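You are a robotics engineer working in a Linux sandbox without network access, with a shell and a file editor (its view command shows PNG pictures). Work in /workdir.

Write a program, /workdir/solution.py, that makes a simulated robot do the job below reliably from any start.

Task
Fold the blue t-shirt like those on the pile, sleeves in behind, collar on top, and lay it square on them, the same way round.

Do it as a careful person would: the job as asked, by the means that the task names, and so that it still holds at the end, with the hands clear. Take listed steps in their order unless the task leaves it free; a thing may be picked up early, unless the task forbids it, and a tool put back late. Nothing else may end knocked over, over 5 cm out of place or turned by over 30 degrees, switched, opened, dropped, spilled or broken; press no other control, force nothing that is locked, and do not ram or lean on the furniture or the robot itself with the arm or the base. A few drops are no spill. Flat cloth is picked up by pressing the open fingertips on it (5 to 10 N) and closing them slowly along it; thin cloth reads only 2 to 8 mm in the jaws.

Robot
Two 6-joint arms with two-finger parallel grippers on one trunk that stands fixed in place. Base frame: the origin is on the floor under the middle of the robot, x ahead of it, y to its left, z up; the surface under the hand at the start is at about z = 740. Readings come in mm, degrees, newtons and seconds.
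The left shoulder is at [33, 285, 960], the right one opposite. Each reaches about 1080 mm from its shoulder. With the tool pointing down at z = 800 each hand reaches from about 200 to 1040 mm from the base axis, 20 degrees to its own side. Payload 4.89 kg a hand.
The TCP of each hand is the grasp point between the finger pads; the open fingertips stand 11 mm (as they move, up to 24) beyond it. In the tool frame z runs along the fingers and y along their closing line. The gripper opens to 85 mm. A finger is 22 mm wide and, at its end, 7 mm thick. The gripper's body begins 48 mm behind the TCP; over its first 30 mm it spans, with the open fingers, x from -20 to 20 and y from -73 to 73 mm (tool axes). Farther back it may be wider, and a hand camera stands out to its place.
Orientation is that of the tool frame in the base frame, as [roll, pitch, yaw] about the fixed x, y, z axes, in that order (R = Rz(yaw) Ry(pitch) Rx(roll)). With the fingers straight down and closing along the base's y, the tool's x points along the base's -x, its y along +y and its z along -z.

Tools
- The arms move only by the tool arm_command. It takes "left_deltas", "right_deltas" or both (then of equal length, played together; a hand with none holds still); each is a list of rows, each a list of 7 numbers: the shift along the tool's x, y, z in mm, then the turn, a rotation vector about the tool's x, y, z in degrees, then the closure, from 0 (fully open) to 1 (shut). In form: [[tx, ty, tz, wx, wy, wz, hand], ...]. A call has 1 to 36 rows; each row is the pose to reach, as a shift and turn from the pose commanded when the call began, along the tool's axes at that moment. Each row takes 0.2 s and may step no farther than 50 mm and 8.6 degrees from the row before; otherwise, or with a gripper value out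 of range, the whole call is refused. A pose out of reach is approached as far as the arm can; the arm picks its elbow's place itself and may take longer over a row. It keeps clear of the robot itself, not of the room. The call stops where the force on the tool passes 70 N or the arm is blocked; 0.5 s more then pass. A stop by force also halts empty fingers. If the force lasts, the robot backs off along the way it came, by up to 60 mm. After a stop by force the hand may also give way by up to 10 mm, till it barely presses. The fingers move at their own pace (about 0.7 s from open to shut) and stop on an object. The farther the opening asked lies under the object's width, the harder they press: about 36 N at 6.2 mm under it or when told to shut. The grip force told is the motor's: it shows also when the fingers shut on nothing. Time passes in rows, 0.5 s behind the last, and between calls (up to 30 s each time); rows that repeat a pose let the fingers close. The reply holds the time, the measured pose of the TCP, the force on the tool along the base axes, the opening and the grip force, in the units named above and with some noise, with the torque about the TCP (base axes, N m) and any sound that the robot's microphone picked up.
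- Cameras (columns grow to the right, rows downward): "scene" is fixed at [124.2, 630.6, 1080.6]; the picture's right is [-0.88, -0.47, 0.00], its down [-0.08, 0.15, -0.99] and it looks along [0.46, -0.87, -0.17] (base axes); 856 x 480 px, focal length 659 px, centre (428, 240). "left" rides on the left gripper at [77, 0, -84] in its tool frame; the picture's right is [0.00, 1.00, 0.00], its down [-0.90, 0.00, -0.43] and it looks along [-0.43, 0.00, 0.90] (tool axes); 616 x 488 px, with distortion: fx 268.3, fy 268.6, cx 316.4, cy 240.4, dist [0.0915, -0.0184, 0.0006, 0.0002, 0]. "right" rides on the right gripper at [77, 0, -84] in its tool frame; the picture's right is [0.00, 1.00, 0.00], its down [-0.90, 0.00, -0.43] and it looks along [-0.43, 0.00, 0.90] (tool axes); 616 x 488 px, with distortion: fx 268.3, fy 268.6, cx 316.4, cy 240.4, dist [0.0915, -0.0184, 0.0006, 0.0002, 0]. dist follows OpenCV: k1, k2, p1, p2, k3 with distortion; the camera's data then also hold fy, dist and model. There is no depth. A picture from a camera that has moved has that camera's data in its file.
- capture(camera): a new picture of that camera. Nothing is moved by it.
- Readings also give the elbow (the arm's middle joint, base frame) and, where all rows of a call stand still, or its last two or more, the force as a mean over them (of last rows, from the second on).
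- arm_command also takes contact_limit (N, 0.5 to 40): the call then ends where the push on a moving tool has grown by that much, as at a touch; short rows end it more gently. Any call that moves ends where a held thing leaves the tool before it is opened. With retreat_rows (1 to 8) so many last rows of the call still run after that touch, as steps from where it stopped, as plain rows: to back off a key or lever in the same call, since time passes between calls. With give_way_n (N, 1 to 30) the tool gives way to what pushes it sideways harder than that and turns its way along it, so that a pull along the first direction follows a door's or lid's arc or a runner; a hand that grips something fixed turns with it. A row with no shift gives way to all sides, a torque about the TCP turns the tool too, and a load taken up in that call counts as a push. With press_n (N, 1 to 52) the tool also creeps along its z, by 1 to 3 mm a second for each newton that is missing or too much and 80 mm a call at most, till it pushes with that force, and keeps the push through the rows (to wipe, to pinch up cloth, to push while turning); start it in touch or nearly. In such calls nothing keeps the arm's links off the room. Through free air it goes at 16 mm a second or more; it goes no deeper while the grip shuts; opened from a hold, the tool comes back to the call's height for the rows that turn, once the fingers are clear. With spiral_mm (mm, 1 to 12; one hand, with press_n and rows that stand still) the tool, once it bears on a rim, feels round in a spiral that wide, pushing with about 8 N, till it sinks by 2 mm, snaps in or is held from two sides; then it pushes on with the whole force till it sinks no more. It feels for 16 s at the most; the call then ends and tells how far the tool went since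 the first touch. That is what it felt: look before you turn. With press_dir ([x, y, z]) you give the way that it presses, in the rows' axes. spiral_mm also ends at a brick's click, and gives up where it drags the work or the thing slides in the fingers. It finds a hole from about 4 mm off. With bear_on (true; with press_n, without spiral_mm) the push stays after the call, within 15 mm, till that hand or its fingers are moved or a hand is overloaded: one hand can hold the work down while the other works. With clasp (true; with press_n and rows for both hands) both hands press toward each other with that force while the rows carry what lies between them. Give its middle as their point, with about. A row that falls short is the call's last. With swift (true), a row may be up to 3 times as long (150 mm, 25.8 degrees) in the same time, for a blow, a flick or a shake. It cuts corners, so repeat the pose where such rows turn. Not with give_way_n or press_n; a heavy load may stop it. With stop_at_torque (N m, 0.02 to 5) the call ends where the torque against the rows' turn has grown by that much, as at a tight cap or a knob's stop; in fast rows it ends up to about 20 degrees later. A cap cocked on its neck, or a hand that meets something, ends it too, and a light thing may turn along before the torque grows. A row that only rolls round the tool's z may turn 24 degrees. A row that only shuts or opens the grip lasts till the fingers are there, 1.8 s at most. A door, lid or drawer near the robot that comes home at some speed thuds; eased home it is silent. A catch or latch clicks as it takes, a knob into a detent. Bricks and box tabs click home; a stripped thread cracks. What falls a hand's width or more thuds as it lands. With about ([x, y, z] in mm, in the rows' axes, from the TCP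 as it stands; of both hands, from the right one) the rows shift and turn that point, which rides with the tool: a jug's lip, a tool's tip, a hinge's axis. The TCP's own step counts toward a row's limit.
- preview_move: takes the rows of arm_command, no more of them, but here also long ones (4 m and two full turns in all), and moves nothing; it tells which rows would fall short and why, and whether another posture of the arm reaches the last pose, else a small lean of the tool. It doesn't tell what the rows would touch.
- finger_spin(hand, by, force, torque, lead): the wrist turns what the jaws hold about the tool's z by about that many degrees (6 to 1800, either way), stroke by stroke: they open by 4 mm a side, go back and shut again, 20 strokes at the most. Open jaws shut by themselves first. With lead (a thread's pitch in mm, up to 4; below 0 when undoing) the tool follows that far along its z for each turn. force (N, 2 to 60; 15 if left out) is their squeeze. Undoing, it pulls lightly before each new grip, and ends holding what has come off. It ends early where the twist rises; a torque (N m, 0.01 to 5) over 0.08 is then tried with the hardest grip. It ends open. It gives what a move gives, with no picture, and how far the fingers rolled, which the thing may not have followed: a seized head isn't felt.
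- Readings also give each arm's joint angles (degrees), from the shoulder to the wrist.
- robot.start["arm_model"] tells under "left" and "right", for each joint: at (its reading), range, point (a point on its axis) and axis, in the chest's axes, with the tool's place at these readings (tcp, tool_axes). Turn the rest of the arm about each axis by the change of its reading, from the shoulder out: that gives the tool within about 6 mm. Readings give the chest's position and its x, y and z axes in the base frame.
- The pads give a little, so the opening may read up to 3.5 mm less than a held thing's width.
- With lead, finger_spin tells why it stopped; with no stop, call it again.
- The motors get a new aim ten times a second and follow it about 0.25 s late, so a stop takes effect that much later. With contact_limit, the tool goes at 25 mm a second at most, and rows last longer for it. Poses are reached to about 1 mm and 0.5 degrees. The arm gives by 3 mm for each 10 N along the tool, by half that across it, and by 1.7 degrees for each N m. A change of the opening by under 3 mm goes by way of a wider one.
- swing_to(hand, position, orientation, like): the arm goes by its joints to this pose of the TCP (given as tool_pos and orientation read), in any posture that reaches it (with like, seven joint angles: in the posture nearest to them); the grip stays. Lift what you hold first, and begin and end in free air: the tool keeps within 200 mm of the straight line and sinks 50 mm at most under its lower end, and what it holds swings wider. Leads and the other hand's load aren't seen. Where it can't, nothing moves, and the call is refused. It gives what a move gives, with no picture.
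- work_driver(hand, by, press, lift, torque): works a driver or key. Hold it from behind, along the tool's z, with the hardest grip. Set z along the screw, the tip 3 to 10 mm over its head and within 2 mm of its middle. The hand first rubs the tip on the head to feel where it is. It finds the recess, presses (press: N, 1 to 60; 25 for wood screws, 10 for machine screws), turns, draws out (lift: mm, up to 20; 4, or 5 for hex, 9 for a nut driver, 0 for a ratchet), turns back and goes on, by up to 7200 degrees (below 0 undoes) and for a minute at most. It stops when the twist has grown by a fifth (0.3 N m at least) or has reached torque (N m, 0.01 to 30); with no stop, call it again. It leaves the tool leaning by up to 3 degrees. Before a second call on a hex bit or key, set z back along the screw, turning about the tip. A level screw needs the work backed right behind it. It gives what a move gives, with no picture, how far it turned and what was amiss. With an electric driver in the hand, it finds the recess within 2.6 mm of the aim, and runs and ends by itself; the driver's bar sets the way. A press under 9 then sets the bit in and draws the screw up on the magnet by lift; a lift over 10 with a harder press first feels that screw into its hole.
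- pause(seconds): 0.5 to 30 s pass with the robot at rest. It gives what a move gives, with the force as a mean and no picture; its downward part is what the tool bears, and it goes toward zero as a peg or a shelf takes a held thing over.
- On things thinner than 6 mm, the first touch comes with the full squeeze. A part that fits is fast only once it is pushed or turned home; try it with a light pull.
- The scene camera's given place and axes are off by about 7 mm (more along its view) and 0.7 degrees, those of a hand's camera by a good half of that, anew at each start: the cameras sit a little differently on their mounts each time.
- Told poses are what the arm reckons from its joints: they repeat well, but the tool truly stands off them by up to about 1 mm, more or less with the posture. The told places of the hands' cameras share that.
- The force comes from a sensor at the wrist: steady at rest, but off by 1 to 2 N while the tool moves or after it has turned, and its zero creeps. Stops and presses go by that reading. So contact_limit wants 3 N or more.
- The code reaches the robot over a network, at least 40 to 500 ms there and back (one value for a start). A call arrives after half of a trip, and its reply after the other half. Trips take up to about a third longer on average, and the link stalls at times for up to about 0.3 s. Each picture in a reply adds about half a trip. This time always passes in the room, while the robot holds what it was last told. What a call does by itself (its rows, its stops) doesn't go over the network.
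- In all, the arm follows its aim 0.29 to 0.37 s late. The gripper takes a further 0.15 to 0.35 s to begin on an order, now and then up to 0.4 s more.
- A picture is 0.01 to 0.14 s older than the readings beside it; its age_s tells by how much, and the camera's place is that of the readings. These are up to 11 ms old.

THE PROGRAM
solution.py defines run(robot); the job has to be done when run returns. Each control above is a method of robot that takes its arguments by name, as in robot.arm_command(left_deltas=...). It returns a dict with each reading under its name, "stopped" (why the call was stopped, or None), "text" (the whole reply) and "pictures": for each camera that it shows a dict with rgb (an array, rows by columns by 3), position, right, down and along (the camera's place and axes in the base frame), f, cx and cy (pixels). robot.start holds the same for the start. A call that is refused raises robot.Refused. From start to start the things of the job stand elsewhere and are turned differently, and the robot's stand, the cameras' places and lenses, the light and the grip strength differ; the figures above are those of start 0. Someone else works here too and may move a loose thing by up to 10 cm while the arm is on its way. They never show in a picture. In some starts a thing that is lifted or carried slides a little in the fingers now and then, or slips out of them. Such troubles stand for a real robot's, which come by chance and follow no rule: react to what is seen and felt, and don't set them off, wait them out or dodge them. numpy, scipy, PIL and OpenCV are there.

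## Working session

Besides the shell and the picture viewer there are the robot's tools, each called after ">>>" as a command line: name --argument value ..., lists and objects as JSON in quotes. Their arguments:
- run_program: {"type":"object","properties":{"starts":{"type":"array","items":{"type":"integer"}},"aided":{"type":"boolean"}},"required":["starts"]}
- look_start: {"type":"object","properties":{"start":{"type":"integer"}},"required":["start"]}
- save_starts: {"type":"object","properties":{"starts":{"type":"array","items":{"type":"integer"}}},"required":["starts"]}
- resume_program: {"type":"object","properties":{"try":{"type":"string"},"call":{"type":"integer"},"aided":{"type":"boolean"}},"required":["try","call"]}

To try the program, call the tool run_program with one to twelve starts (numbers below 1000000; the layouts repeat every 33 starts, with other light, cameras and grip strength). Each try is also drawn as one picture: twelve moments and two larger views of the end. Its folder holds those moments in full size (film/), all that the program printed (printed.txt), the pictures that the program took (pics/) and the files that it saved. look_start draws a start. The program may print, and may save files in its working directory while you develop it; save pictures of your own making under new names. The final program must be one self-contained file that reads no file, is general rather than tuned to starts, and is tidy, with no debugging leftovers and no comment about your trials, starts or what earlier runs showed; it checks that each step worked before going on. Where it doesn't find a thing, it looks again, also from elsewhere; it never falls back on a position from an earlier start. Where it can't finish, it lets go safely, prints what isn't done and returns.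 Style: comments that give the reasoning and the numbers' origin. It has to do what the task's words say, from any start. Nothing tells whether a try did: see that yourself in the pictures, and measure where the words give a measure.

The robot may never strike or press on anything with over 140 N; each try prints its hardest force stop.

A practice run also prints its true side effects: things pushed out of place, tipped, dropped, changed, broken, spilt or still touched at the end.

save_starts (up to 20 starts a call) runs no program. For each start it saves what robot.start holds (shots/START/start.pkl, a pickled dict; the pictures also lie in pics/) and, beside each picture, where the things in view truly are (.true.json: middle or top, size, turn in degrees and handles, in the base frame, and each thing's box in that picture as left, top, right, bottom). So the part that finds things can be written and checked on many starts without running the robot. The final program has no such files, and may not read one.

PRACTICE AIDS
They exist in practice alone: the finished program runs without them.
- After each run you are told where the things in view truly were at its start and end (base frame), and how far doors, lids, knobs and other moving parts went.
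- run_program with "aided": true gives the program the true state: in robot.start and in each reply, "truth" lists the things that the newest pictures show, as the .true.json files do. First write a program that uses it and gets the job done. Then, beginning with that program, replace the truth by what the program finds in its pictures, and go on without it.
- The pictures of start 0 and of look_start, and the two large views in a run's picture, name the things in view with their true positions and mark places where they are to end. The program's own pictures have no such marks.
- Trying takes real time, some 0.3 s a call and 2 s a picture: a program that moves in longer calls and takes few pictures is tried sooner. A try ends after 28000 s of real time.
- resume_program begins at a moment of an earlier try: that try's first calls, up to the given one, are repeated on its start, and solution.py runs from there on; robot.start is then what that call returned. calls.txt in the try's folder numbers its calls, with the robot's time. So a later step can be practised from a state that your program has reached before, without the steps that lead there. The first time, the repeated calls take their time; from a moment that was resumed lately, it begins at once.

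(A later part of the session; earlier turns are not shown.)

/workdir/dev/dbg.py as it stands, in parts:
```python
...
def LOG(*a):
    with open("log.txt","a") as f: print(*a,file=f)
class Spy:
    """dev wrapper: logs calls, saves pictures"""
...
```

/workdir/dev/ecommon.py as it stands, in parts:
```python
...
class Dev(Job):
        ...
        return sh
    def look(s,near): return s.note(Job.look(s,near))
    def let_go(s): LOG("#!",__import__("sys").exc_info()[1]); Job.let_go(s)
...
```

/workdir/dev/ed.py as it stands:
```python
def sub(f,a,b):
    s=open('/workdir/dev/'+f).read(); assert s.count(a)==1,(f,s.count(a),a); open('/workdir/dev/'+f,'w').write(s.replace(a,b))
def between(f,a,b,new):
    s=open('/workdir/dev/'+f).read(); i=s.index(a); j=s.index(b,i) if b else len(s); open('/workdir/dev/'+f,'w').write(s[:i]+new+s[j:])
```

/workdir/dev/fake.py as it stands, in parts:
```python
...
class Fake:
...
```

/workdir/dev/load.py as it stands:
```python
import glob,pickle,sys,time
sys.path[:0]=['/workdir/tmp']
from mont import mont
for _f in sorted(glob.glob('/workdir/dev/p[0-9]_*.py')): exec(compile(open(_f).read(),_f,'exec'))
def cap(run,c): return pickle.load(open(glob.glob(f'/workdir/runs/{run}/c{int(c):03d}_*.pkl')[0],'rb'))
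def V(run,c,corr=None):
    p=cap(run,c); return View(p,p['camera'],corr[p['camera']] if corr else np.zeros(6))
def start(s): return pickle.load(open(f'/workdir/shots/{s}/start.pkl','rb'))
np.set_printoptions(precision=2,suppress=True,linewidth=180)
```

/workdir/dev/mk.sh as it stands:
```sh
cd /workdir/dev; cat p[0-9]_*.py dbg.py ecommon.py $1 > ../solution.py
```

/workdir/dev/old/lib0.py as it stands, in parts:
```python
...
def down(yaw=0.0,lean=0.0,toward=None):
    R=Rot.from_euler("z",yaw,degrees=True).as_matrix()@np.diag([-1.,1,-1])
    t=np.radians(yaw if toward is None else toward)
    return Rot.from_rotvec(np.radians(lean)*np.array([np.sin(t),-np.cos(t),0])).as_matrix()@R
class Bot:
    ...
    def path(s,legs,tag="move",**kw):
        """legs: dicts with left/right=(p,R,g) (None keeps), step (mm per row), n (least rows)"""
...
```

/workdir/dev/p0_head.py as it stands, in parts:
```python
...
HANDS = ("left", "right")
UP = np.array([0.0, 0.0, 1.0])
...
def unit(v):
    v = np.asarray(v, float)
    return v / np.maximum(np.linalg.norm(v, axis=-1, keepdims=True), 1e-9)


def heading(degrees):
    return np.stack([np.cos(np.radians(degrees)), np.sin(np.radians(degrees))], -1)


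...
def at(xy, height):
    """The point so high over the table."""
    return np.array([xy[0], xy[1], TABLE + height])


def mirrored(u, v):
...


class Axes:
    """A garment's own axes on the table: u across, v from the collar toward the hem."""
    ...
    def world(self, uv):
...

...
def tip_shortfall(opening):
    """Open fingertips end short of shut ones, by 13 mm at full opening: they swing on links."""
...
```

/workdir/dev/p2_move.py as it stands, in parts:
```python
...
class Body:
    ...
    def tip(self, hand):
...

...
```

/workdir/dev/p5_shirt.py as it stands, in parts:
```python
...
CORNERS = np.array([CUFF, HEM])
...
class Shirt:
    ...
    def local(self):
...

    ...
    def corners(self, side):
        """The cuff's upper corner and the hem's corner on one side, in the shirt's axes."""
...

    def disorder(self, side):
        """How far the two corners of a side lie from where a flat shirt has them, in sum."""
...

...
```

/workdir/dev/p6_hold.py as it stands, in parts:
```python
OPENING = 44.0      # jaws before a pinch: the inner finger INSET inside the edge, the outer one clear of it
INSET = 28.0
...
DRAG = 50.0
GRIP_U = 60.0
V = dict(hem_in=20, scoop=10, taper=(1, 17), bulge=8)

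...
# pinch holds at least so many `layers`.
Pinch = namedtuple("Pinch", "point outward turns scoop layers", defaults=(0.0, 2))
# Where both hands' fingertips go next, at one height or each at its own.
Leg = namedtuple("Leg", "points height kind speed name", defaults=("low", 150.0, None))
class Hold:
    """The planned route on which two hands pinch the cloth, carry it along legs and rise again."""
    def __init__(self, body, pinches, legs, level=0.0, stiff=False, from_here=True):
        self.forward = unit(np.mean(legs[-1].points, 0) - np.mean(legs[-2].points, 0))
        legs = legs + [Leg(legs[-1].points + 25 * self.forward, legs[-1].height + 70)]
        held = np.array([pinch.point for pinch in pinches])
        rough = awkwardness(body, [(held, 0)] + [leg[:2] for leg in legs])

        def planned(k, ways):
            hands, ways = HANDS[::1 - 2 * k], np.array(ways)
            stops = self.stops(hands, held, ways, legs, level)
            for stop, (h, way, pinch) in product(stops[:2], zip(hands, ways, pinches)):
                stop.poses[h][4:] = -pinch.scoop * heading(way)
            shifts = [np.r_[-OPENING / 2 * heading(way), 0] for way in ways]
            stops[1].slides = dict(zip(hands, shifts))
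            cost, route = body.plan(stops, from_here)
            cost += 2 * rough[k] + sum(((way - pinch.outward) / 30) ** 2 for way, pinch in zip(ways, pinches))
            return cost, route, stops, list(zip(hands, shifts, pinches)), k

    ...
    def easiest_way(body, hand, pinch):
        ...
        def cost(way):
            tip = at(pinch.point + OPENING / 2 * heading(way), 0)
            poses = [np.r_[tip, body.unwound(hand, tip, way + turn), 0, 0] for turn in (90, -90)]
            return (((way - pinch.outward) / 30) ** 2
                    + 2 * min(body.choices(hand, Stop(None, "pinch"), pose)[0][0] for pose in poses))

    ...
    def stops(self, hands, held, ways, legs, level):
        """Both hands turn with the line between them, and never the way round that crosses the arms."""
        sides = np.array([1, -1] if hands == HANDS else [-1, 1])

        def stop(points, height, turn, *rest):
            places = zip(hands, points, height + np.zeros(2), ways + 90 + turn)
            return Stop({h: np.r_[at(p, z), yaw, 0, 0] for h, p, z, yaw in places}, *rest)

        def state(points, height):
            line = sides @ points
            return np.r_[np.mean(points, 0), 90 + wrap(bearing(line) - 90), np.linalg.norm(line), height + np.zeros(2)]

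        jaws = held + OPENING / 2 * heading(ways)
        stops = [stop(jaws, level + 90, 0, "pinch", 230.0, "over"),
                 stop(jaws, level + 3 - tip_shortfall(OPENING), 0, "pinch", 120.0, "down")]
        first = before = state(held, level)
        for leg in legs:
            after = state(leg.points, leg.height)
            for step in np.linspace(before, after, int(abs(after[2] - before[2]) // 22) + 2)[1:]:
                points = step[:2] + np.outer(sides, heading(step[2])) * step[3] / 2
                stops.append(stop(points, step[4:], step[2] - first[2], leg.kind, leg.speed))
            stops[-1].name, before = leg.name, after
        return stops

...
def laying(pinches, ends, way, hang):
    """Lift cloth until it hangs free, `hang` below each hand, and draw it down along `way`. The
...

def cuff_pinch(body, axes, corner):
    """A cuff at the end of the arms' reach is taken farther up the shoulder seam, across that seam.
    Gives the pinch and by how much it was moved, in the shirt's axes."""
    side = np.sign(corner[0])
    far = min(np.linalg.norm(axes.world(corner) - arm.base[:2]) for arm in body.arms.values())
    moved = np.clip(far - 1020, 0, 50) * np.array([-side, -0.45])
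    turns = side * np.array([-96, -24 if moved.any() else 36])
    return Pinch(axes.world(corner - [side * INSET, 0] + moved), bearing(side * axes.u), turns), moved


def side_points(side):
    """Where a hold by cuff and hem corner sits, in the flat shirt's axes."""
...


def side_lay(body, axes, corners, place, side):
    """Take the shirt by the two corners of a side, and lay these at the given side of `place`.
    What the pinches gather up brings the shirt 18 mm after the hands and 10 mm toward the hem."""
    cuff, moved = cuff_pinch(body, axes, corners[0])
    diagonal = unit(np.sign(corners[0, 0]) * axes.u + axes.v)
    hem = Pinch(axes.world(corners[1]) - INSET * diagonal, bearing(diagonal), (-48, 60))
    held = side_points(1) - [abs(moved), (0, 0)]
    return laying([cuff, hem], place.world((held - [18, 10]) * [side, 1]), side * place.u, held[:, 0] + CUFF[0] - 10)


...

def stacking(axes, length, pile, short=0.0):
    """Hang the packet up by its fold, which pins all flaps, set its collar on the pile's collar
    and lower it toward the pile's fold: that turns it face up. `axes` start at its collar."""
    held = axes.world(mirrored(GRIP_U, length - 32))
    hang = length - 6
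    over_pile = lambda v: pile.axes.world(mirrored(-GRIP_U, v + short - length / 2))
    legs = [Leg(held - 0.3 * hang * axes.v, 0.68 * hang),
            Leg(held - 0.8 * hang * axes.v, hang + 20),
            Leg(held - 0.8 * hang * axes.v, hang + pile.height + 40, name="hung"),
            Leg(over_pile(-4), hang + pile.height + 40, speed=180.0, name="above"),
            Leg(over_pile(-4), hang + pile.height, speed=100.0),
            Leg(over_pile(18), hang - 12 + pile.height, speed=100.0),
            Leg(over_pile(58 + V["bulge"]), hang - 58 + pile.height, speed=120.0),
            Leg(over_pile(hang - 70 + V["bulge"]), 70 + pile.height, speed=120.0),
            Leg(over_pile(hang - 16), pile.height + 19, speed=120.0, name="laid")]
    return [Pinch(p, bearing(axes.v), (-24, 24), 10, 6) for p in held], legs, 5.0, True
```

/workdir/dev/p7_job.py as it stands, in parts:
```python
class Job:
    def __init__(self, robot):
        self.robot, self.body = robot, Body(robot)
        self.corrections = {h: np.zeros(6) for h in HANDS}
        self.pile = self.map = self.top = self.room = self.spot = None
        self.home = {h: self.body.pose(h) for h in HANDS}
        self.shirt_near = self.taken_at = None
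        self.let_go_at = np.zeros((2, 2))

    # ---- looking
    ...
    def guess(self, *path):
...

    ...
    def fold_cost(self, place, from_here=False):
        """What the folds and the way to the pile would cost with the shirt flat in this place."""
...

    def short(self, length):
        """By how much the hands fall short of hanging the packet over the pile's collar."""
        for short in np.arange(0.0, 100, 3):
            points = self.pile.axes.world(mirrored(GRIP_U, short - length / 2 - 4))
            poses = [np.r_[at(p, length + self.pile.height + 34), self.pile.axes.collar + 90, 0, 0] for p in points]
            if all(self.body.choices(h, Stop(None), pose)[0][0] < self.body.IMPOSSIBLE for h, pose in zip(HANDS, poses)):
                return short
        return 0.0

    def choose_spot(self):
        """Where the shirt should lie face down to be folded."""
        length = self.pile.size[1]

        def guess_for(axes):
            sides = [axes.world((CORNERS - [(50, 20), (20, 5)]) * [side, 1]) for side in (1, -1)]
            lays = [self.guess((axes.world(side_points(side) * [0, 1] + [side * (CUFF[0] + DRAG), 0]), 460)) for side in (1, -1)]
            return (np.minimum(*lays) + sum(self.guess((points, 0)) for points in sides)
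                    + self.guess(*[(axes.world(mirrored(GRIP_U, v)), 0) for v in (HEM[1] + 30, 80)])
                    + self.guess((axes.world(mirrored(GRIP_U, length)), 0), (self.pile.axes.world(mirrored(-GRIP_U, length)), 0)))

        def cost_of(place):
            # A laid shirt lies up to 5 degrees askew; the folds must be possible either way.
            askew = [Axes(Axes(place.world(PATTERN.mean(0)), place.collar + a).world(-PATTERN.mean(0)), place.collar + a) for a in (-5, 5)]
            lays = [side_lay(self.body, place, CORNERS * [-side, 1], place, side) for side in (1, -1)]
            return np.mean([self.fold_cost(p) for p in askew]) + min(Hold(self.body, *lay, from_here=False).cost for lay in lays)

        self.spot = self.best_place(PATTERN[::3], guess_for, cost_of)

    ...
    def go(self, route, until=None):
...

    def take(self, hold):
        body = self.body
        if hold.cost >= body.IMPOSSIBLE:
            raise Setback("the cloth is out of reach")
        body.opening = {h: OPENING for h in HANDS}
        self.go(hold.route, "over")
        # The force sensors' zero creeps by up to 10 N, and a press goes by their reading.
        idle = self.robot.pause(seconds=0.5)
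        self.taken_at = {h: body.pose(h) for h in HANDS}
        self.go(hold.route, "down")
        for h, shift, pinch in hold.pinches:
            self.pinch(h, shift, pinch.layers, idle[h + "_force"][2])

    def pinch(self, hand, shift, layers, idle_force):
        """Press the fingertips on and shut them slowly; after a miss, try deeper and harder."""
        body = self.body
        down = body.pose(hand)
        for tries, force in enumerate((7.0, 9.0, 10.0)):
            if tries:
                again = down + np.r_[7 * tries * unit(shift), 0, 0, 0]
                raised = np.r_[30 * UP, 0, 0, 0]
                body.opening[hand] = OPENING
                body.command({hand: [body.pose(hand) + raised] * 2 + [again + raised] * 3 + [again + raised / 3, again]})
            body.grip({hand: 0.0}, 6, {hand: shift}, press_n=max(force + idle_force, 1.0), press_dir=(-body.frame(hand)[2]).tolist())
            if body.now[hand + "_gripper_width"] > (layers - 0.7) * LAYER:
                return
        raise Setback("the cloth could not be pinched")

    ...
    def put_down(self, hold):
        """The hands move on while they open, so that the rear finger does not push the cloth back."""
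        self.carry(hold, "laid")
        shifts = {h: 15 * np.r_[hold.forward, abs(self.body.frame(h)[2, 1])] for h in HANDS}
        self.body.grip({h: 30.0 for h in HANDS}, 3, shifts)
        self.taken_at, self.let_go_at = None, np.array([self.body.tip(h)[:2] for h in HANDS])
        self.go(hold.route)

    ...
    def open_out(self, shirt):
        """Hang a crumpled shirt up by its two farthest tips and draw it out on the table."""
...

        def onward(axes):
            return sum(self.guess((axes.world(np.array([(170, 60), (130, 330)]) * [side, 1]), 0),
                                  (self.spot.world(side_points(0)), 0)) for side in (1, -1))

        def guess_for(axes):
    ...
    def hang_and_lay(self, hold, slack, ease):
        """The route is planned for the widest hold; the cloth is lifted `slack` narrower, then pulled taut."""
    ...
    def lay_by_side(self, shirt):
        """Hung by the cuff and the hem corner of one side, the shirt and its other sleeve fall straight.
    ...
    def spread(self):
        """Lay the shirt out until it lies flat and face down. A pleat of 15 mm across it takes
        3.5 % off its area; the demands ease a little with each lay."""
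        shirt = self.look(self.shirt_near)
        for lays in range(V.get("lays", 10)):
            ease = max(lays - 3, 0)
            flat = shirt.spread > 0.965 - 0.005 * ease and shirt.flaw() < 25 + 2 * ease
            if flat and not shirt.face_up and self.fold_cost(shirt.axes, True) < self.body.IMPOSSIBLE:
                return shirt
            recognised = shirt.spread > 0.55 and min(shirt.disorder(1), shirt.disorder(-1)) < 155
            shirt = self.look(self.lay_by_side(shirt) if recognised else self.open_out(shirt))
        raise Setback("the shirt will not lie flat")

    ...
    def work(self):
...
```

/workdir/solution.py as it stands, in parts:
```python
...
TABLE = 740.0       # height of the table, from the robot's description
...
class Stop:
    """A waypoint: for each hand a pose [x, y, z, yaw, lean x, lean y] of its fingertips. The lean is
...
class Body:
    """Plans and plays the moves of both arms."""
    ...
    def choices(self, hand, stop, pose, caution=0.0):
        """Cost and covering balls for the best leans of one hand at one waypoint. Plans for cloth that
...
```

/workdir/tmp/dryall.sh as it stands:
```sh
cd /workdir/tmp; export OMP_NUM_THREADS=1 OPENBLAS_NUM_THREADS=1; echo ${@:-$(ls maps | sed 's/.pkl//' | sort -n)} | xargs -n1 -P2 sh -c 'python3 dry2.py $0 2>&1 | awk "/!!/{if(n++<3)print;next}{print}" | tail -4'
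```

```bash
cd /workdir; ls dev/old; cat dev/old/e19.py; grep -n -A22 'def hang_and_lay' dev/old/p7_job.py; grep -n -A14 'def side_lay' dev/old/p6_hold.py; grep -n -A12 'def laying' dev/old/p6_hold.py; for d in runs/025*; do echo -n "${d#*start} "; grep -h '#V' $d/log.txt | tr '\n' ' '; done
```

```text
e1.py
e10.py
e11.py
e12.py
e13.py
e14.py
e15.py
e16.py
e17.py
e18.py
e19.py
e2.py
e3.py
e4.py
e5.py
e6.py
e7.py
e8.py
e9.py
ecommon.py
lib0.py
p0_head.py
p1_arm.py
p2_move.py
p3_see.py
p4_scene.py
p5_shirt.py
p6_hold.py
p7_job.py
vis0.py
def run(robot):
    global SCOOP,TRAIL,RISE
    r=Spy(robot); key=int(r.truth["blue t-shirt"]["centre"][0])
    SCOOP,TRAIL={486:((0,0,0),0),660:((0,10,10),0),385:((5,10,10),0),567:((0,10,0),20),587:((0,0,0),0),602:((0,10,10),20),522:((5,14,14),0),621:((0,0,10),20),367:((0,10,10),0),488:((5,14,0),0)}.get(key,((0,10,10),0)); LOG("#V",*SCOOP,TRAIL)
    j=Dev(r); j.survey(); j.choose_spot()
    sh=j.look(np.array(r.truth["blue t-shirt"]["centre"][:2]))
    try:
        sh=j.look(j.open_out(sh))
        for k in range(4):
            sh=j.look(j.lay_by_side(sh))
            if not sh.face_up and max(sh.flaw(1),sh.flaw(-1))<26+4*k: break
        j.note_pile(j.see_pile())
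        j.stack(j.fold(sh)); j.final()
    except Setback as e: print(e)
239:    def hang_and_lay(self, hold, slack, ease):
240-        """The route is planned for the widest hold; the cloth is lifted `slack` narrower, then pulled taut."""
241-        most = hold.width()
242-        self.take(hold)
243-        hold.narrow(most - slack, "hung")
244-        self.carry(hold, "hung")
245-        hold.narrow(self.tauten(most + ease) - ease)
246-        self.put_down(hold)
247-        return np.mean([self.body.tip(h)[:2] for h in HANDS], 0) - 200 * hold.forward
248-
249-    def lay_by_side(self, shirt):
250-        """Hung by the cuff and the hem corner of one side, the shirt and its other sleeve fall straight.
251-        So the better side is taken; it is laid face down if that is already good, else face up."""
252-        options = []
253-        for side, toward in product((1, -1), repeat=2):
254-            pinches = self.corner_pinches(shirt, shirt.axes.world(shirt.corners(side)))
255-            hold = Hold(self.body, *side_lay(self.spot, toward, pinches))
256-            ends_face_up = shirt.face_up != (side != toward)
257-            cuff_off = np.linalg.norm(abs(shirt.corners(side)[0]) - CUFF)
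258-            held_last = np.linalg.norm(self.let_go_at - pinches[0].point, axis=1).min() < 90
259-            options.append((hold.cost + 0.2 * cuff_off + 60 * held_last + 30 * (ends_face_up == (self.side_lays > 0)), hold))
260-        self.side_lays += 1
261-        return self.hang_and_lay(min(options, key=itemgetter(0))[1], 45, 20)
141:def side_lay(place, side, pinches=None):
142-    """Lay the shirt by one side. Without pinches it is taken to lie there already, turned over."""
143-    pinches = pinches or [Pinch(p, bearing(-side * place.u), 60) for p in place.world(side_points(-side))]
144-    return laying(pinches, place.world(side_points(side)), side * place.u, side_points(1)[:, 0] + CUFF[0] - 10)
145-
146-
147-def folding(axes, starts, ends, outward, slack, scoop, drop):
148-    """Turn an edge over. The hands go straight up to above the fold and straight down again, so that
149-    the cloth always hangs slack from them and what lies on the table is not pulled along."""
150-    starts, ends = axes.world(starts), axes.world(ends)
151-    way = np.linalg.norm(ends - starts, axis=1)
152-    legs = [Leg(starts + part * (ends - starts), part * drop + rise * way, trail=part * TRAIL)
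153-            for part, rise in ((0.15, 0.2), (0.42, RISE), (0.58, RISE), (0.85, 0.17), (1.0, 0.0))]
154-    return [Pinch(p, bearing(outward), slack, scoop) for p in starts], legs[:-1] + [legs[-1]._replace(name="laid")]
155-
124:def laying(pinches, ends, way, hang):
125-    """Lift cloth until it hangs free, `hang` below each hand, and draw it down along `way`. The
126-    hands go DRAG farther than they sink, so that what already lies on the table is pulled smooth."""
127-    hang = hang + np.zeros(2)
128-    start = ends - (hang[:, None] + DRAG) * way
129-    return pinches, [Leg(np.array([pinch.point for pinch in pinches]), 100, speed=200.0),
130-                     Leg(start, hang + 20, "free", 230.0, "hung"),
131-                     Leg(start + 25 * way, hang - 15, "free", 230.0),
132-                     Leg(ends - (70 + 0.7 * DRAG) * way, 55, speed=230.0, trail=TRAIL),
133-                     Leg(ends, 8, speed=120.0, name="laid", trail=TRAIL)]
134-
135-
136-def side_points(side):
170 #V 0 0 0 0 172 #V 0 10 10 0 174 #V 0 10 10 0 176 #V 0 10 10 0 178 #V 5 10 10 0 183 #V 0 10 0 20 184 #V 0 0 0 0 186 #V 0 0 0 0 188 #V 0 10 10 20 191 #V 5 14 0 0 193 #V 5 14 14 0 197 #V 0 0 10 20 
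```

```bash
cd /workdir/tmp; rm -f a.png; python seq2.py 300 5 027_start241:1:6 027_start233:1:8 027_start260:0:3; grep -h -A3 'hold turn_over' ../runs/027_start241/log.txt | cut -c1-330; grep '#shirt' ../runs/027_start241/log.txt | tail -2
```

```text
#shirt 94 [830, -225] 258.1 spread 1.012 misfit 3.8 flaw 13 False L [434, 434, 433] W [[-179, 183], [-245, 245], [-165, 162], [-162, 159], [-161, 160]]
#shirt 115 [828, -226] 257.8 spread 0.789 misfit 0.0 flaw 161 False L [433, 433, 431] W [[-175, 69], [-243, 90], [-163, 92], [-163, 111], [-161, 118]]
```

View /workdir/tmp/a.png

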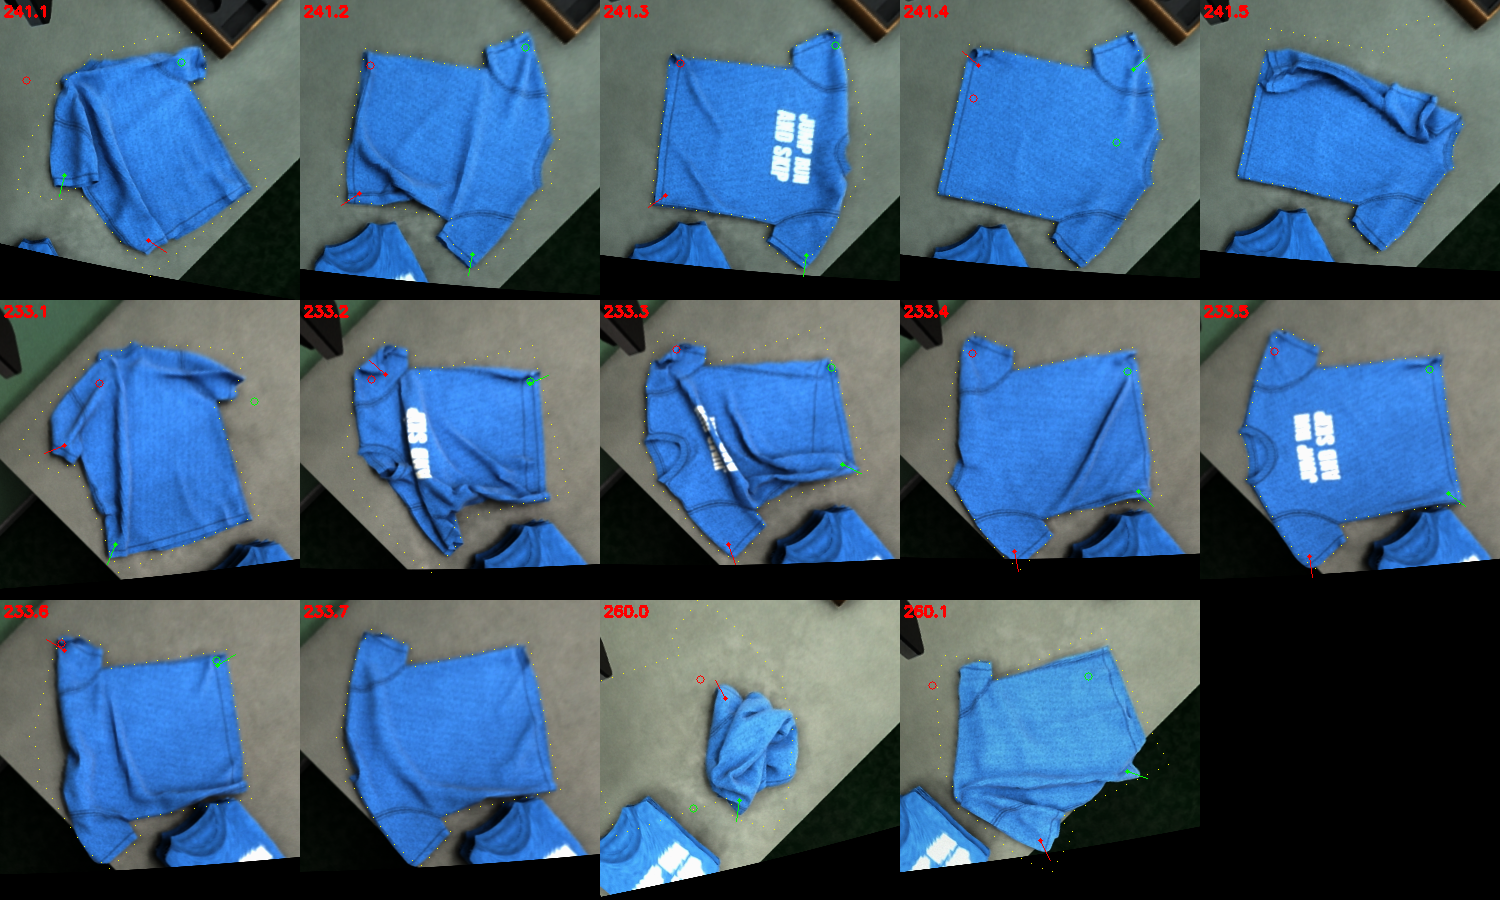

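```bash
cd /workdir/tmp; cat > t.py <<'E'
exec(open('/workdir/dev/load.py').read())
import re
for d in sorted(glob.glob('/workdir/runs/02[67]_start*')):
    r=d.split('/')[-1]; L=open(d+'/log.txt').read()
    if '#final' not in L: continue
    S=sorted(glob.glob(d+'/s[0-9]*.pk')); out=[r[9:]]
    for f in (S[-4],S[-1]):
        s=pickle.load(open(f,'rb')); n=int(f[-6:-3]); A=Axes(s['origin'],s['collar']); t=[t for t in cap(r,n)['truth'] if t['name']=='blue t-shirt'][0]
        out+=[np.ptp(A.local(s['outline']),axis=0).round().astype(int),t['size'],A.local(np.array(t['own_corners'])[:2,:2]).round().astype(int).ravel()]
    n=int(sorted(glob.glob(d+'/c*t.pkl'))[-1].split('/')[-1][1:4]); T=cap(r,n)['truth']; t=[t for t in T if t['name']=='blue t-shirt'][0]
    print(*out,'final',t['size'],re.search(r'#final (.*) full',L)[1])
print(t); print([t for t in T if t['name'].startswith('folded')])
E
python t.py
```

```text
Traceback (most recent call last):
  File "/workdir/tmp/t.py", line 9, in <module>
    out+=[np.ptp(A.local(s['outline']),axis=0).round().astype(int),t['size'],A.local(np.array(t['own_corners'])[:2,:2]).round().astype(int).ravel()]
                                                                   ~^^^^^^^^
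KeyError: 'size'
```

```bash
cd /workdir/tmp; sed -i "s/t\['size'\],//g" t.py; python t.py
```

```text
198 [494 429] [-153  428  145  420] [202 215] [-29  37  12  45] final [-4, 4] ang 1.9 [201, 233] h 88
199 [485 437] [-138  421  140  422] [199 225] [ 7 81 42 19] final [-12, 11] ang -0.9 [214, 229] h 94
201 [492 432] [-148  426  144  425] [192 220] [-41  36  -5  47] final [-1, 5] ang -0.5 [190, 237] h 91
202 [494 431] [-156  421  120  414] [195 221] [-9 42 66 80] final [-2, 5] ang -1.6 [203, 233] h 91
204 [481 432] [-162  426  149  432] [204 227] [-17  39  73  46] final [-4, 6] ang -1.2 [203, 236] h 94
205 [475 432] [-161  427  157  432] [191 219] [-31  63  49  15] final [3, 4] ang 0.8 [190, 225] h 94
206 [493 434] [-151  431  146  423] [185 216] [-5 33 24 30] final [-3, 2] ang -2.5 [193, 222] h 88
207 [494 429] [-157  427  143  417] [183 211] [ 1 23 44 15] final [5, 6] ang 0.2 [192, 208] h 94
212 [491 429] [-151  423  140  428] [196 224] [-37  42  32  50] final [5, 3] ang 2.3 [196, 235] h 94
216 [488 425] [-158  417  140  428] [203 207] [-8 31 46 37] final [1, 6] ang 2.1 [199, 221] h 91
226 [489 422] [-161  425  146  425] [198 215] [-8 33 31 56] final [-2, 2] ang -1.9 [191, 230] h 94
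236 [476 430] [-155  424  142  427] [192 208] [ 9 26 65 38] final [2, 6] ang 1.0 [186, 211] h 94
242 [492 428] [-157  426  149  423] [188 213] [-46  32  26  11] final [0, 6] ang -1.6 [184, 215] h 94
263 [500 433] [-158  428  153  418] [194 215] [ 7 25 21 22] final [6, 1] ang -0.4 [194, 220] h 94
{'name': 'blue t-shirt', 'centre': [607.0, 245.0, 816.0], 'corners': [[498.0, 175.0, 812.0], [702.0, 125.0, 801.0], [719.0, 317.0, 803.0], [528.0, 346.0, 819.0]], 'top_z': 839.0, 'own_corners': [[694.0, 336.0, 770.0], [663.0, 190.0, 813.0], [651.0, 266.0, 829.0], [657.0, 207.0, 813.0]], 'lies_open': 0.31, 'neck': [724.0, 220.0, 804.0]}
[{'name': 'folded blue t-shirt', 'centre': [618.0, 242.0, 792.0], 'size': [189.0, 229.0, 21.0], 'yaw': -99.0, 'tilt': 0, 'foot_top_z': [782.0, 802.0]}, {'name': 'folded blue t-shirt', 'centre': [620.0, 228.0, 771.0], 'size': [189.0, 229.0, 21.0], 'yaw': -98.0, 'tilt': 0, 'foot_top_z': [758.0, 783.0]}, {'name': 'folded blue t-shirt', 'centre': [626.0, 233.0, 750.0], 'size': [189.0, 229.0, 21.0], 'yaw': -101.0, 'tilt': 0, 'foot_top_z': [738.0, 762.0]}]
```

```bash
cd /workdir/tmp; cat > t.py <<'E'
import sys,os; sys.path[:0]=['/workdir','/workdir/dev']
import solution as S,fake,numpy as np
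from solution import *
b=Body(fake.Fake(0,vars(S))); a=b.arms['left']
for kind in('free','pinch'):
  for z in ((8,75,200,300,400,500) if kind=='free' else (0,)):
    out=[]
    for yaw in range(-90,91,30):
        for r in range(1200,700,-4):
            if b.choices('left',Stop(None,kind),np.r_[a.base[0]+r,a.base[1],TABLE+z,yaw,0,0])[0][0]<1000: break
        out.append(r)
    print(kind,z,out)
print(a.base)
E
python t.py; cat ../dev/fake.py ../dev/ed.py
```

```text
free 8 [1076, 1076, 1072, 1056, 1076, 1072, 1076]
free 75 [1096, 1092, 1092, 1096, 1092, 1092, 1096]
free 200 [1104, 1104, 1104, 1104, 1104, 1104, 1104]
free 300 [1100, 1100, 1100, 1100, 1100, 1100, 1100]
free 400 [1088, 1088, 1088, 1088, 1088, 1088, 1088]
free 500 [1068, 1068, 1068, 1068, 1068, 1068, 1068]
pinch 0 [916, 992, 1044, 1064, 1040, 984, 916]
[ 60.1 419.9 960. ]
"""kinematics-only stand-in for the robot, to catch exceptions and refused rows offline"""
import pickle,json,glob,numpy as np
from scipy.spatial.transform import Rotation as Ro
class Fake:
    class Refused(Exception): pass
    def __init__(s,n,ns):
        s.start=pickle.load(open(f'/workdir/shots/{n}/start.pkl','rb'))
        s.start['truth']=[t for f in glob.glob(f'/workdir/shots/{n}/pics/*.true.json') for t in json.load(open(f))['things']]
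        s.st=dict(s.start); s.st['text']=''; s.ns=ns
        s.arms={h:ns['Arm'](dict(s.start['arm_model'][h],chest=np.array(s.start['chest position']))) for h in('left','right')}
    def arm_command(s,**k):
        st=dict(s.st); B={}
        for h in('left','right'):
            rows=k.get(h+'_deltas')
            p=np.array(st[h+'_tool_pos']);R=Ro.from_euler('xyz',st[h+'_orientation'],degrees=True)
            if not rows:
                M=R.as_matrix(); B[h]=[s.arms[h].posture(p+24*M[:,2],M[None])[3]]*36; continue
            assert len(rows)<=36; prev=np.zeros(7); B[h]=[]; n=len(rows)
            for r in np.array(rows):
                if np.linalg.norm(r[:3]-prev[:3])>(150 if k.get('swift') else 50) or (Ro.from_rotvec(prev[3:6],degrees=True).inv()*Ro.from_rotvec(r[3:6],degrees=True)).magnitude()>np.radians(8.6): raise s.Refused(str((prev,r)))
                prev=r; M=(R*Ro.from_rotvec(r[3:6],degrees=True)).as_matrix(); q=p+R.apply(r[:3])
                sp,spin,bend,balls=s.arms[h].posture(q+24*M[:,2],M[None]); B[h].append(balls)
                if sp[0]<0 or abs(spin[0])>175: print('  !!',h,'spare',sp.round(),'spin',spin.round(),q.round())
            st[h+'_tool_pos']=q.round(1).tolist(); st[h+'_orientation']=Ro.from_matrix(M).as_euler('xyz',degrees=True).tolist(); st[h+'_gripper_width']=max(85*(1-r[6]),7.0)
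            e=balls[0,15]-s.arms[h].base; st[h+'_joint angles']=[-s.arms[h].side*np.degrees(np.arctan2(e[1],e[0])),0,0,0,0,0,spin[0]]
        G=[s.ns['gaps_between'](a,b)[0,0] for a,b in zip(B['left'],B['right'])]; g=min(G)
        if g<0:
            import traceback; i=int(np.argmin(G)); RR=s.ns['Arm'].RADII; D=np.linalg.norm(B['left'][i][0][:,None]-B['right'][i][0],axis=-1)-RR[:,None]-RR
            print('  !! gap',round(g),'row',i,'of',n,'balls',np.unravel_index(D.argmin(),D.shape),[f.name+(':'+f.line[-12:] if f.name=='take' else '') for f in traceback.extract_stack()[2:-4]])
        st['time_s']+=.6+.2*n; s.st=st; return st
    def pause(s,**k): return s.st
    def capture(s,camera): return s.st
def sub(f,a,b):
    s=open('/workdir/dev/'+f).read(); assert s.count(a)==1,(f,s.count(a),a); open('/workdir/dev/'+f,'w').write(s.replace(a,b))
def between(f,a,b,new):
    s=open('/workdir/dev/'+f).read(); i=s.index(a); j=s.index(b,i) if b else len(s); open('/workdir/dev/'+f,'w').write(s[:i]+new+s[j:])
```

```bash
cd /workdir/runs; for n in 236 242 263; do grep -B1 -A9 '#above' 027_start$n/log.txt | cut -c1-260 | grep -v 'capture \(left\|right\) *$'; done | head -36
```

```text
105 arm_c 16  t=259.4 w=1589 |L p 658 113 1063 f -0.1 -0.9 0.1 g 6.7 |R p 621 -12 1062 f -2.0 -5.5 -1.4 g 6.4
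#above 105
106 capture left {'own_corners': [[647.0, 101.0, 853.0], [610.0, -24.0, 865.0], [650.0, 65.0, 936.0], [629.0, 19.0, 958.0]], 'neck': [660.0, 51.0, 843.0], 'lies_open': 0.1, 'top_z': 1062.0}
107 capture right {'own_corners': [[645.0, 102.0, 853.0], [609.0, -24.0, 865.0], [650.0, 65.0, 936.0], [629.0, 19.0, 958.0]], 'neck': [657.0, 52.0, 842.0], 'lies_open': 0.1, 'top_z': 1062.0}
108 capture scene {'own_corners': [[644.0, 102.0, 853.0], [608.0, -23.0, 865.0], [649.0, 65.0, 936.0], [628.0, 19.0, 958.0]], 'neck': [655.0, 53.0, 842.0], 'lies_open': 0.1, 'top_z': 1062.0}
109 arm_c 15  t=265.3 w=1686 |L p 477 169 844 f 2.0 -2.1 4.3 g 6.7 |R p 440 43 844 f -0.2 -5.8 1.6 g 6.4
#laid 109
110 capture scene {'own_corners': [[623.0, 118.0, 807.0], [573.0, -12.0, 807.0], [554.0, 96.0, 829.0], [520.0, 52.0, 823.0]], 'neck': [637.0, 64.0, 804.0], 'lies_open': 0.25, 'top_z': 845.0}
111 arm_c 3  t=267.5 w=1728 |L p 463 173 843 f 0.7 -1.6 0.7 g 30.1 |R p 426 48 843 f -1.6 -5.7 -0.8 g 30.4
112 arm_c 4  t=269.4 w=1744 |L p 453 176 910 f -0.1 -1.4 0.1 g 30.1 |R p 414 50 911 f -1.7 -5.5 -1.2 g 30.4
113 arm_c 17  t=273.9 w=1749 |L p 623 157 1049 f 1.2 -5.0 -0.2 g 30.1 |R p 566 -29 1049 f 0.9 0.3 0.0 g 30.4
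180 arm_c 17  t=388.2 w=2244 |L p 480 342 1071 f -0.1 0.4 0.1 g 7.1 |R p 498 213 1071 f -0.2 0.5 0.1 g 6.4
#above 180
181 capture left {'own_corners': [[475.0, 334.0, 864.0], [484.0, 227.0, 856.0], [497.0, 308.0, 926.0], [490.0, 242.0, 924.0]], 'neck': [513.0, 264.0, 846.0], 'lies_open': 0.1, 'top_z': 1067.0}
182 capture right {'own_corners': [[475.0, 334.0, 864.0], [484.0, 227.0, 856.0], [497.0, 308.0, 926.0], [489.0, 241.0, 924.0]], 'neck': [512.0, 264.0, 846.0], 'lies_open': 0.1, 'top_z': 1067.0}
183 capture scene {'own_corners': [[475.0, 334.0, 864.0], [483.0, 226.0, 856.0], [497.0, 308.0, 926.0], [489.0, 241.0, 924.0]], 'neck': [512.0, 264.0, 846.0], 'lies_open': 0.09, 'top_z': 1067.0}
184 arm_c 15  t=392.9 w=2273 |L p 293 318 844 f 0.3 0.5 2.6 g 7.6 |R p 304 189 844 f 0.6 1.2 1.6 g 6.4
#laid 184
185 capture scene {'own_corners': [[440.0, 330.0, 808.0], [448.0, 224.0, 813.0], [402.0, 296.0, 826.0], [406.0, 234.0, 826.0]], 'neck': [487.0, 255.0, 806.0], 'lies_open': 0.27, 'top_z': 841.0}
186 arm_c 3  t=394.6 w=2284 |L p 278 316 846 f -0.2 1.1 -0.2 g 29.7 |R p 289 187 843 f 0.3 0.4 0.3 g 30.4
187 arm_c 4  t=396.2 w=2289 |L p 267 313 910 f -0.1 1.1 -0.1 g 29.7 |R p 279 185 911 f -0.2 1.2 0.1 g 30.4
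188 arm_c 17  t=400.4 w=2291 |L p 429 367 1049 f -2.5 0.4 -0.9 g 29.7 |R p 454 175 1049 f -0.1 1.4 0.0 g 30.4
127 arm_c 20  t=280.0 w=1676 |L p 738 294 1069 f -0.3 0.7 1.9 g 4.3 |R p 713 156 1067 f -1.6 3.1 8.9 g 7.3
#above 127
128 capture left {'own_corners': [[737.0, 327.0, 856.0], [712.0, 202.0, 871.0], [738.0, 256.0, 928.0], [721.0, 188.0, 909.0]], 'neck': [740.0, 217.0, 837.0], 'lies_open': 0.1, 'top_z': 1066.0}
129 capture right {'own_corners': [[737.0, 327.0, 856.0], [712.0, 202.0, 871.0], [738.0, 256.0, 928.0], [720.0, 188.0, 909.0]], 'neck': [739.0, 217.0, 836.0], 'lies_open': 0.1, 'top_z': 1066.0}
130 capture scene {'own_corners': [[737.0, 327.0, 856.0], [712.0, 202.0, 871.0], [738.0, 256.0, 928.0], [721.0, 188.0, 909.0]], 'neck': [740.0, 217.0, 836.0], 'lies_open': 0.1, 'top_z': 1066.0}
131 arm_c 15  t=284.8 w=1762 |L p 544 324 843 f 1.4 1.2 4.0 g 4.3 |R p 523 191 843 f -0.4 3.1 11.0 g 7.3
#laid 131
132 capture scene {'own_corners': [[695.0, 338.0, 773.0], [662.0, 189.0, 814.0], [650.0, 265.0, 829.0], [656.0, 207.0, 814.0]], 'neck': [725.0, 218.0, 804.0], 'lies_open': 0.29, 'top_z': 838.0}
133 arm_c 3  t=287.5 w=1836 |L p 529 327 843 f 0.1 1.1 2.0 g 30.4 |R p 507 194 843 f -1.2 3.2 9.4 g 30.0
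134 arm_c 4  t=289.1 w=1902 |L p 518 328 909 f -0.2 1.5 1.1 g 30.4 |R p 498 195 910 f -1.8 3.1 8.9 g 30.0
135 arm_c 18  t=293.6 w=1925 |L p 692 329 1049 f 0.1 -0.4 -1.9 g 30.4 |R p 662 137 1048 f -0.5 1.5 5.0 g 30.0
```

```bash
cd /workdir/runs; for d in 025* 026*; do grep -q '#above' $d/log.txt || continue; echo -n "${d#*start} $(grep '#width' $d/log.txt | tail -2 | cut -c8- | tr '\n' ' ') -> "; grep -B1 '#above' $d/log.txt | head -1 | grep -o 'g [0-9.]*' | tr '\n' ' '; grep '#corners' $d/log.txt | cut -c9-34;  echo; done | grep .
```

```text
198 [3.9, 2.3] [6.8, 7.3]  -> g 6.5 g 6.0  [[68, -55], [-66, -37], [
199 [1.9, 6.7] [8.1, 5.5]  -> g 6.7 g 3.7  [[31, -32], [-81, -44], [
201 [7.3, 5.6] [6.6, 8.4]  -> g 6.6 g 8.0  [[42, -39], [-18, -36], [
202 [7.6, 6.1] [6.5, 8.4]  -> g 4.8 g 7.2  [[56, -40], [-89, -1], [1
204 [3.8, 6.4] [8.0, 7.0]  -> g 6.7 g 6.4  [[82, -33], [-82, -39], [
205 [8.1, 2.3] [7.5, 8.1]  -> g 7.3 g 7.3  [[59, -40], [-45, -63], [
206 [3.3, 3.9] [8.1, 6.9]  -> g 6.9 g 6.0  [[26, -60], [-45, -55], [
207 [6.8, 6.0] [7.2, 7.9]  -> g 4.0 g 6.8  [[72, -84], [-38, -59], [
212 [2.9, 2.9] [8.4, 8.4]  -> g 7.2 g 6.8  [[70, -47], [-42, -37], [
216 [2.3, 3.3] [7.6, 7.6]  -> g 7.6 g 7.3  [[82, -68], [-48, -60], [
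226 [3.1, 3.1] [7.5, 7.1]  -> g 7.1 g 6.5  [[41, -65], [-29, -38], [
```

```bash
cd /workdir/dev; mkdir -p old27; cp p?_*.py old27/; cat > /tmp/e.py <<'E'
import sys; sys.path.insert(0,'/workdir/dev')
from ed import *
f='p6_hold.py'
sub(f,'V = dict(hem_in=20, scoop=10, taper=(1, 17), bulge=8)','REACH = 1085.0      # from the shoulder, with the hand in line with the arm and 20 mm to spare\nV = dict(hem_in=20, scoop=10, taper=(1, 9), bulge=20, end="collar", pin=66, tilt=12, trim=6)')
sub(f,'''"point outward turns scoop layers", defaults=(0.0, 2))''','''"point outward turns scoop layers opening", defaults=(0.0, 2, OPENING))''')
sub(f,'''        self.forward = unit(np.mean(legs[-1].points, 0) - np.mean(legs[-2].points, 0))
''','''        self.opening = pinches[0].opening
        self.forward = unit(np.mean(legs[-1].points, 0) - np.mean(legs[-2].points, 0))
''')
sub(f,'np.r_[-OPENING / 2 * heading(way), 0]','np.r_[-self.opening / 2 * heading(way), 0]')
sub(f,'tip = at(pinch.point + OPENING / 2','tip = at(pinch.point + pinch.opening / 2')
sub(f,'jaws = held + OPENING / 2','jaws = held + self.opening / 2')
sub(f,'tip_shortfall(OPENING), 0','tip_shortfall(self.opening), 0')
between(f,'def laying(','def cuff_pinch','''def laying(body, pinches, ends, way, hang):
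    """Lift cloth until it hangs free, `hang` below each hand, and draw it down along `way`. The
    hands go DRAG farther than they sink, so that what already lies on the table is pulled smooth.
    A hand that cannot reach back so far begins later, but still behind its part of the cloth."""
    hang = hang + np.zeros(2)
    start = ends - (hang[:, None] + DRAG) * way
    bases = np.array([arm.base for arm in body.arms.values()]) - TABLE * UP
    bases = min((bases, bases[::-1]), key=lambda pair: np.linalg.norm(start - pair[:, :2], axis=1).max())
    latest = DRAG - 15 + hang.max() - hang

    def aloft(gone, height, name=None):
        ways = np.linspace(gone, np.maximum(gone, latest), 20)
        points = start + ways[..., None] * way
        beyond = np.hypot(np.linalg.norm(points - bases[:, :2], axis=-1), height - bases[:, 2]) > REACH
        return Leg(points[np.minimum(beyond.sum(0), 19), [0, 1]], height, "free", 230.0, name)

    low = Leg(ends - (70 + 0.7 * DRAG) * way, 55, speed=230.0)
    return pinches, [Leg(np.array([pinch.point for pinch in pinches]), 100, speed=200.0),
                     aloft(0 * hang, hang + 20, "hung"), aloft(25 + 0 * hang, hang - 15),
                     aloft(25 + (hang - 80) / 4, hang - 15 - (hang - 70) / 4),
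                     low, Leg(ends, 8, speed=120.0, name="laid")]


''')
sub(f,'axes.world(corner - [side * INSET, 0] + moved)','axes.world(corner + [-side * INSET, 4] + moved)')
sub(f,'return laying([cuff, hem]','return laying(body, [cuff, hem]')
sub(f,'def stacking(axes, length, pile, short=0.0):','''def stacking(axes, length, pile, short=0.0):
    """Hang the packet up by its shoulders and the hem on them, which shuts in all flaps, set its fold
    on the pile's fold and lower it toward the pile's collar: that turns it face up. `axes` start at
    its collar. The rear fingers then brush the shoulders down."""
    if V["end"] == "fold":
        return stacking_by_fold(axes, length, pile, short)
    pin = V["pin"]
    held = axes.world(mirrored(GRIP_U + 3, pin))
    hang = length + 22 - pin
    over_pile = lambda gone: pile.axes.world(mirrored(-GRIP_U - 3, length / 2 + short - gone))
    legs = [Leg(held + 0.3 * hang * axes.v, 0.68 * hang),
            Leg(held + 0.8 * hang * axes.v, hang + 20),
            Leg(held + 0.8 * hang * axes.v, hang + pile.height + 45, name="hung"),
            Leg(over_pile(0), hang + pile.height + 45, speed=180.0, name="above"),
            Leg(over_pile(0), hang + pile.height, speed=100.0),
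            Leg(over_pile(22), hang - 12 + pile.height, speed=100.0),
            Leg(over_pile(75), hang - 45 + pile.height, speed=120.0),
            Leg(over_pile(hang - 45), 70 + pile.height, speed=120.0),
            Leg(over_pile(hang - 18), pile.height + 17, speed=120.0, name="laid"),
            Leg(over_pile(hang + 35), pile.height + 24, speed=100.0)]
    return [Pinch(p, axes.collar, (-24, 24), V["tilt"], 6, pin + 2) for p in held], legs, 5.0, True


def stacking_by_fold(axes, length, pile, short=0.0):''')
sub(f,'''mirrored(GRIP_U, length - 32))
    hang = length - 6''','''mirrored(GRIP_U, length - V["pin"]))
    hang = length + 26 - V["pin"]''')
sub(f,'(-24, 24), 10, 6) for','(-24, 24), V["tilt"], 6, V["pin"] + 12) for')
f='p7_job.py'
sub(f,'''        self.let_go_at = np.zeros((2, 2))
''','')
sub(f,'self.taken_at, self.let_go_at = None, np.array([self.body.tip(h)[:2] for h in HANDS])','self.taken_at = None')
sub(f,'''            points = self.pile.axes.world(mirrored(GRIP_U, short - length / 2 - 4))
            poses = [np.r_[at(p, length + self.pile.height + 34),''','''            points = self.pile.axes.world(mirrored(GRIP_U + 3, short - length / 2 - 22))
            poses = [np.r_[at(p, self.pile.height + 70),''')
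between(f,'            lays = [self.guess((axes.world(side_points(side)','            return (np.minimum(*lays)','''            hung = axes.world(CORNERS * [-1, 1] - [DRAG, 0])
''')
sub(f,'(np.minimum(*lays) + sum(','(self.guess((hung, 420)) + sum(')
between(f,'            lays = [side_lay(self.body, place, CORNERS','        self.spot = self.best','''            lay = side_lay(self.body, place, CORNERS, place, 1)
            return np.mean([self.fold_cost(p) for p in askew]) + Hold(self.body, *lay, from_here=False).cost

''')
sub(f,'''        body.opening = {h: OPENING for h in HANDS}
        self.go(hold.route, "over")''','''        body.opening = {h: hold.opening for h in HANDS}
        self.go(hold.route, "over")''')
sub(f,'self.pinch(h, shift, pinch.layers, idle','self.pinch(h, shift, pinch, idle')
sub(f,'def pinch(self, hand, shift, layers, idle_force)','def pinch(self, hand, shift, pinch, idle_force)')
sub(f,'body.opening[hand] = OPENING','body.opening[hand] = pinch.opening')
sub(f,'> (layers - 0.7)','> (pinch.layers - 0.7)')
sub(f,'laying(pinches, place','laying(body, pinches, place')
between(f,'        def onward(axes):','        def guess_for(axes):\n            ends','''        def onward(axes):
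            return 2 * self.guess((axes.world([(170, 100), (130, 330)]), 0), (self.spot.world(side_points(0)), 0))

''')
between(f,'    def lay_by_side','    def look(','''    def lay_by_side(self, shirt, by_left):
        """Hung by the cuff and the hem corner of one side, the shirt and its other sleeve fall straight.
        It is taken by the wearer's left or right as wished, and laid face down, as far as reach allows."""
        wished = 1 if by_left != shirt.face_up else -1
        options = []
        for side, toward in product((1, -1), repeat=2):
            hold = Hold(self.body, *side_lay(self.body, shirt.axes, shirt.corners(side), self.spot, toward))
            ends_face_up = shirt.face_up != (side != toward)
            options.append((hold.cost + 450 * (side != wished) + (400 if by_left else 20) * ends_face_up, hold))
        return self.hang_and_lay(min(options, key=itemgetter(0))[1], 45, 20)

''')
sub(f,'''        shirt = self.look(self.shirt_near)
        for lays''','''        shirt, by_left = self.look(self.shirt_near), 0
        for lays''')
sub(f,'''            recognised = shirt.spread > 0.55 and min(shirt.disorder(1), shirt.disorder(-1)) < 155
            shirt = self.look(self.lay_by_side(shirt) if recognised else self.open_out(shirt))
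''','''            if shirt.spread > 0.55 and min(shirt.disorder(1), shirt.disorder(-1)) < 155:
                by_left = 0 if by_left >= (2 if shirt.spread > 0.935 else 1) else by_left + 1
                shirt = self.look(self.lay_by_side(shirt, by_left > 0))
            else:
                shirt, by_left = self.look(self.open_out(shirt)), 0
''')
E
python /tmp/e.py; cd ../tmp; cat > t.py <<'E'
exec(open('/workdir/dev/load.py').read())
import json
out={}
for n in range(33):
    t=[t for f in glob.glob(f'/workdir/shots/{n}/pics/*.true.json') for t in json.load(open(f))['things'] if t['name']=='blue t-shirt'][0]; out[n]=[int(x) for x in t['centre'][:2]]
print("HEAPS=",list(out.values()))
E
python t.py | tr -d ' ' >> ../dev/ecommon.py; cat >> ../dev/ecommon.py <<'E'
def layout(r): return int(np.linalg.norm(np.array(HEAPS)-r.truth["blue t-shirt"]["centre"][:2],axis=1).argmin()) if "blue t-shirt" in r.truth else -1
E
tail -2 ../dev/ecommon.py | cut -c1-200
cat > ../dev/e21.py <<'E'
def run(robot):
    r=Spy(robot); n=layout(r)
    k={12:0,13:1,16:2,19:3,20:0,0:1,27:2,22:3,25:4,30:4,17:4,21:4}.get(n,0)
    V.update([dict(pin=60,tilt=10),dict(pin=60,tilt=16),dict(pin=72,tilt=9),dict(pin=72,tilt=14),dict(end="fold",pin=44,tilt=9,taper=(1,17))][k],lays=6,attempts=1); LOG("#V",V["end"][0],V["pin"],V["tilt"])
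    Dev(r).work()
E
sh ../dev/mk.sh e21.py; time SEED=1 sh dryall.sh 0 12 13 16 17 19 20 21 25 27 30 18 7 22 2 15
```

```text
HEAPS=[[524,-29],[464,-84],[785,-289],[517,12],[478,-126],[486,-219],[558,-231],[666,-31],[501,-63],[660,-90],[780,-110],[367,-36],[484,-65],[385,-196],[394,-306],[742,133],[494,-42],[529,-119],[567,-
def layout(r): return int(np.linalg.norm(np.array(HEAPS)-r.truth["blue t-shirt"]["centre"][:2],axis=1).argmin()) if "blue t-shirt" in r.truth else -1
12 7s [441, -231] 220.0 cpu 2.3 2.9 4.6 7.3 1.0 5.0 4.5 t=148.8
0 14s [631, -291] 260.0 cpu 5.6 1.6 2.4 1.2 1.3 8.7 11.1 t=148.4
13 8s [539, -325] 240.0 cpu 2.7 3.6 4.1 7.8 1.1 5.5 7.9 t=149.8
16 9s [353, -126] 190.0 cpu 3.8 3.0 4.6 4.1 1.8 2.6 3.8 t=143.8
17 9s [572, -400] 240.0 cpu 3.6 10.7 6.7 15.9 1.1 6.4 6.1 t=149.2
20 8s [304, -126] 190.0 cpu 1.5 2.3 3.8 2.4 2.3 3.1 3.9 t=143.0
19 9s [316, -149] 190.0 cpu 2.6 3.5 5.2 7.4 1.5 2.7 4.3 t=148.8
21 12s [661, -453] 270.0 cpu 6.6 3.4 4.3 1.3 1.2 26.3 29.2 t=142.2
25 16s [647, -403] 270.0 cpu 6.4 4.8 1.4 1.1 1.1 13.5 21.7 t=145.0
27 8s [594, -274] 250.0 cpu 2.7 3.4 3.1 1.3 1.2 8.2 9.3 t=148.2
30 14s [640, -415] 270.0 cpu 5.6 5.1 2.4 1.1 1.1 13.9 21.7 t=143.4
18 16s [638, -307] 260.0 cpu 7.0 2.4 1.8 1.2 1.3 16.9 11.8 t=141.8
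7 15s [623, -208] 240.0 cpu 10.1 4.5 8.9 9.2 1.1 18.5 5.6 t=152.4
  !! right spare [-2.] spin [96.] [ 997.   95. 1169.]
  !! right spare [-0.] spin [96.] [ 997.   93. 1168.]
22 55s [745, 446] 97.0 cpu 45.3 17.1 39.3 32.1 1.3 11.9 23.0 41.9 t=186.4
  !! left spare [-1.] spin [-28.] [990. -76. 777.]
2 69s [726, -422] 250.0 cpu 55.0 24.5 41.5 27.9 10.3 30.9 22.0 t=160.0
15 56s [784, -170] 260.0 cpu 46.8 17.5 23.7 22.5 1.2 25.6 54.2 t=155.6
real	3m2.553s
user	5m27.369s
sys	0m2.109s
```

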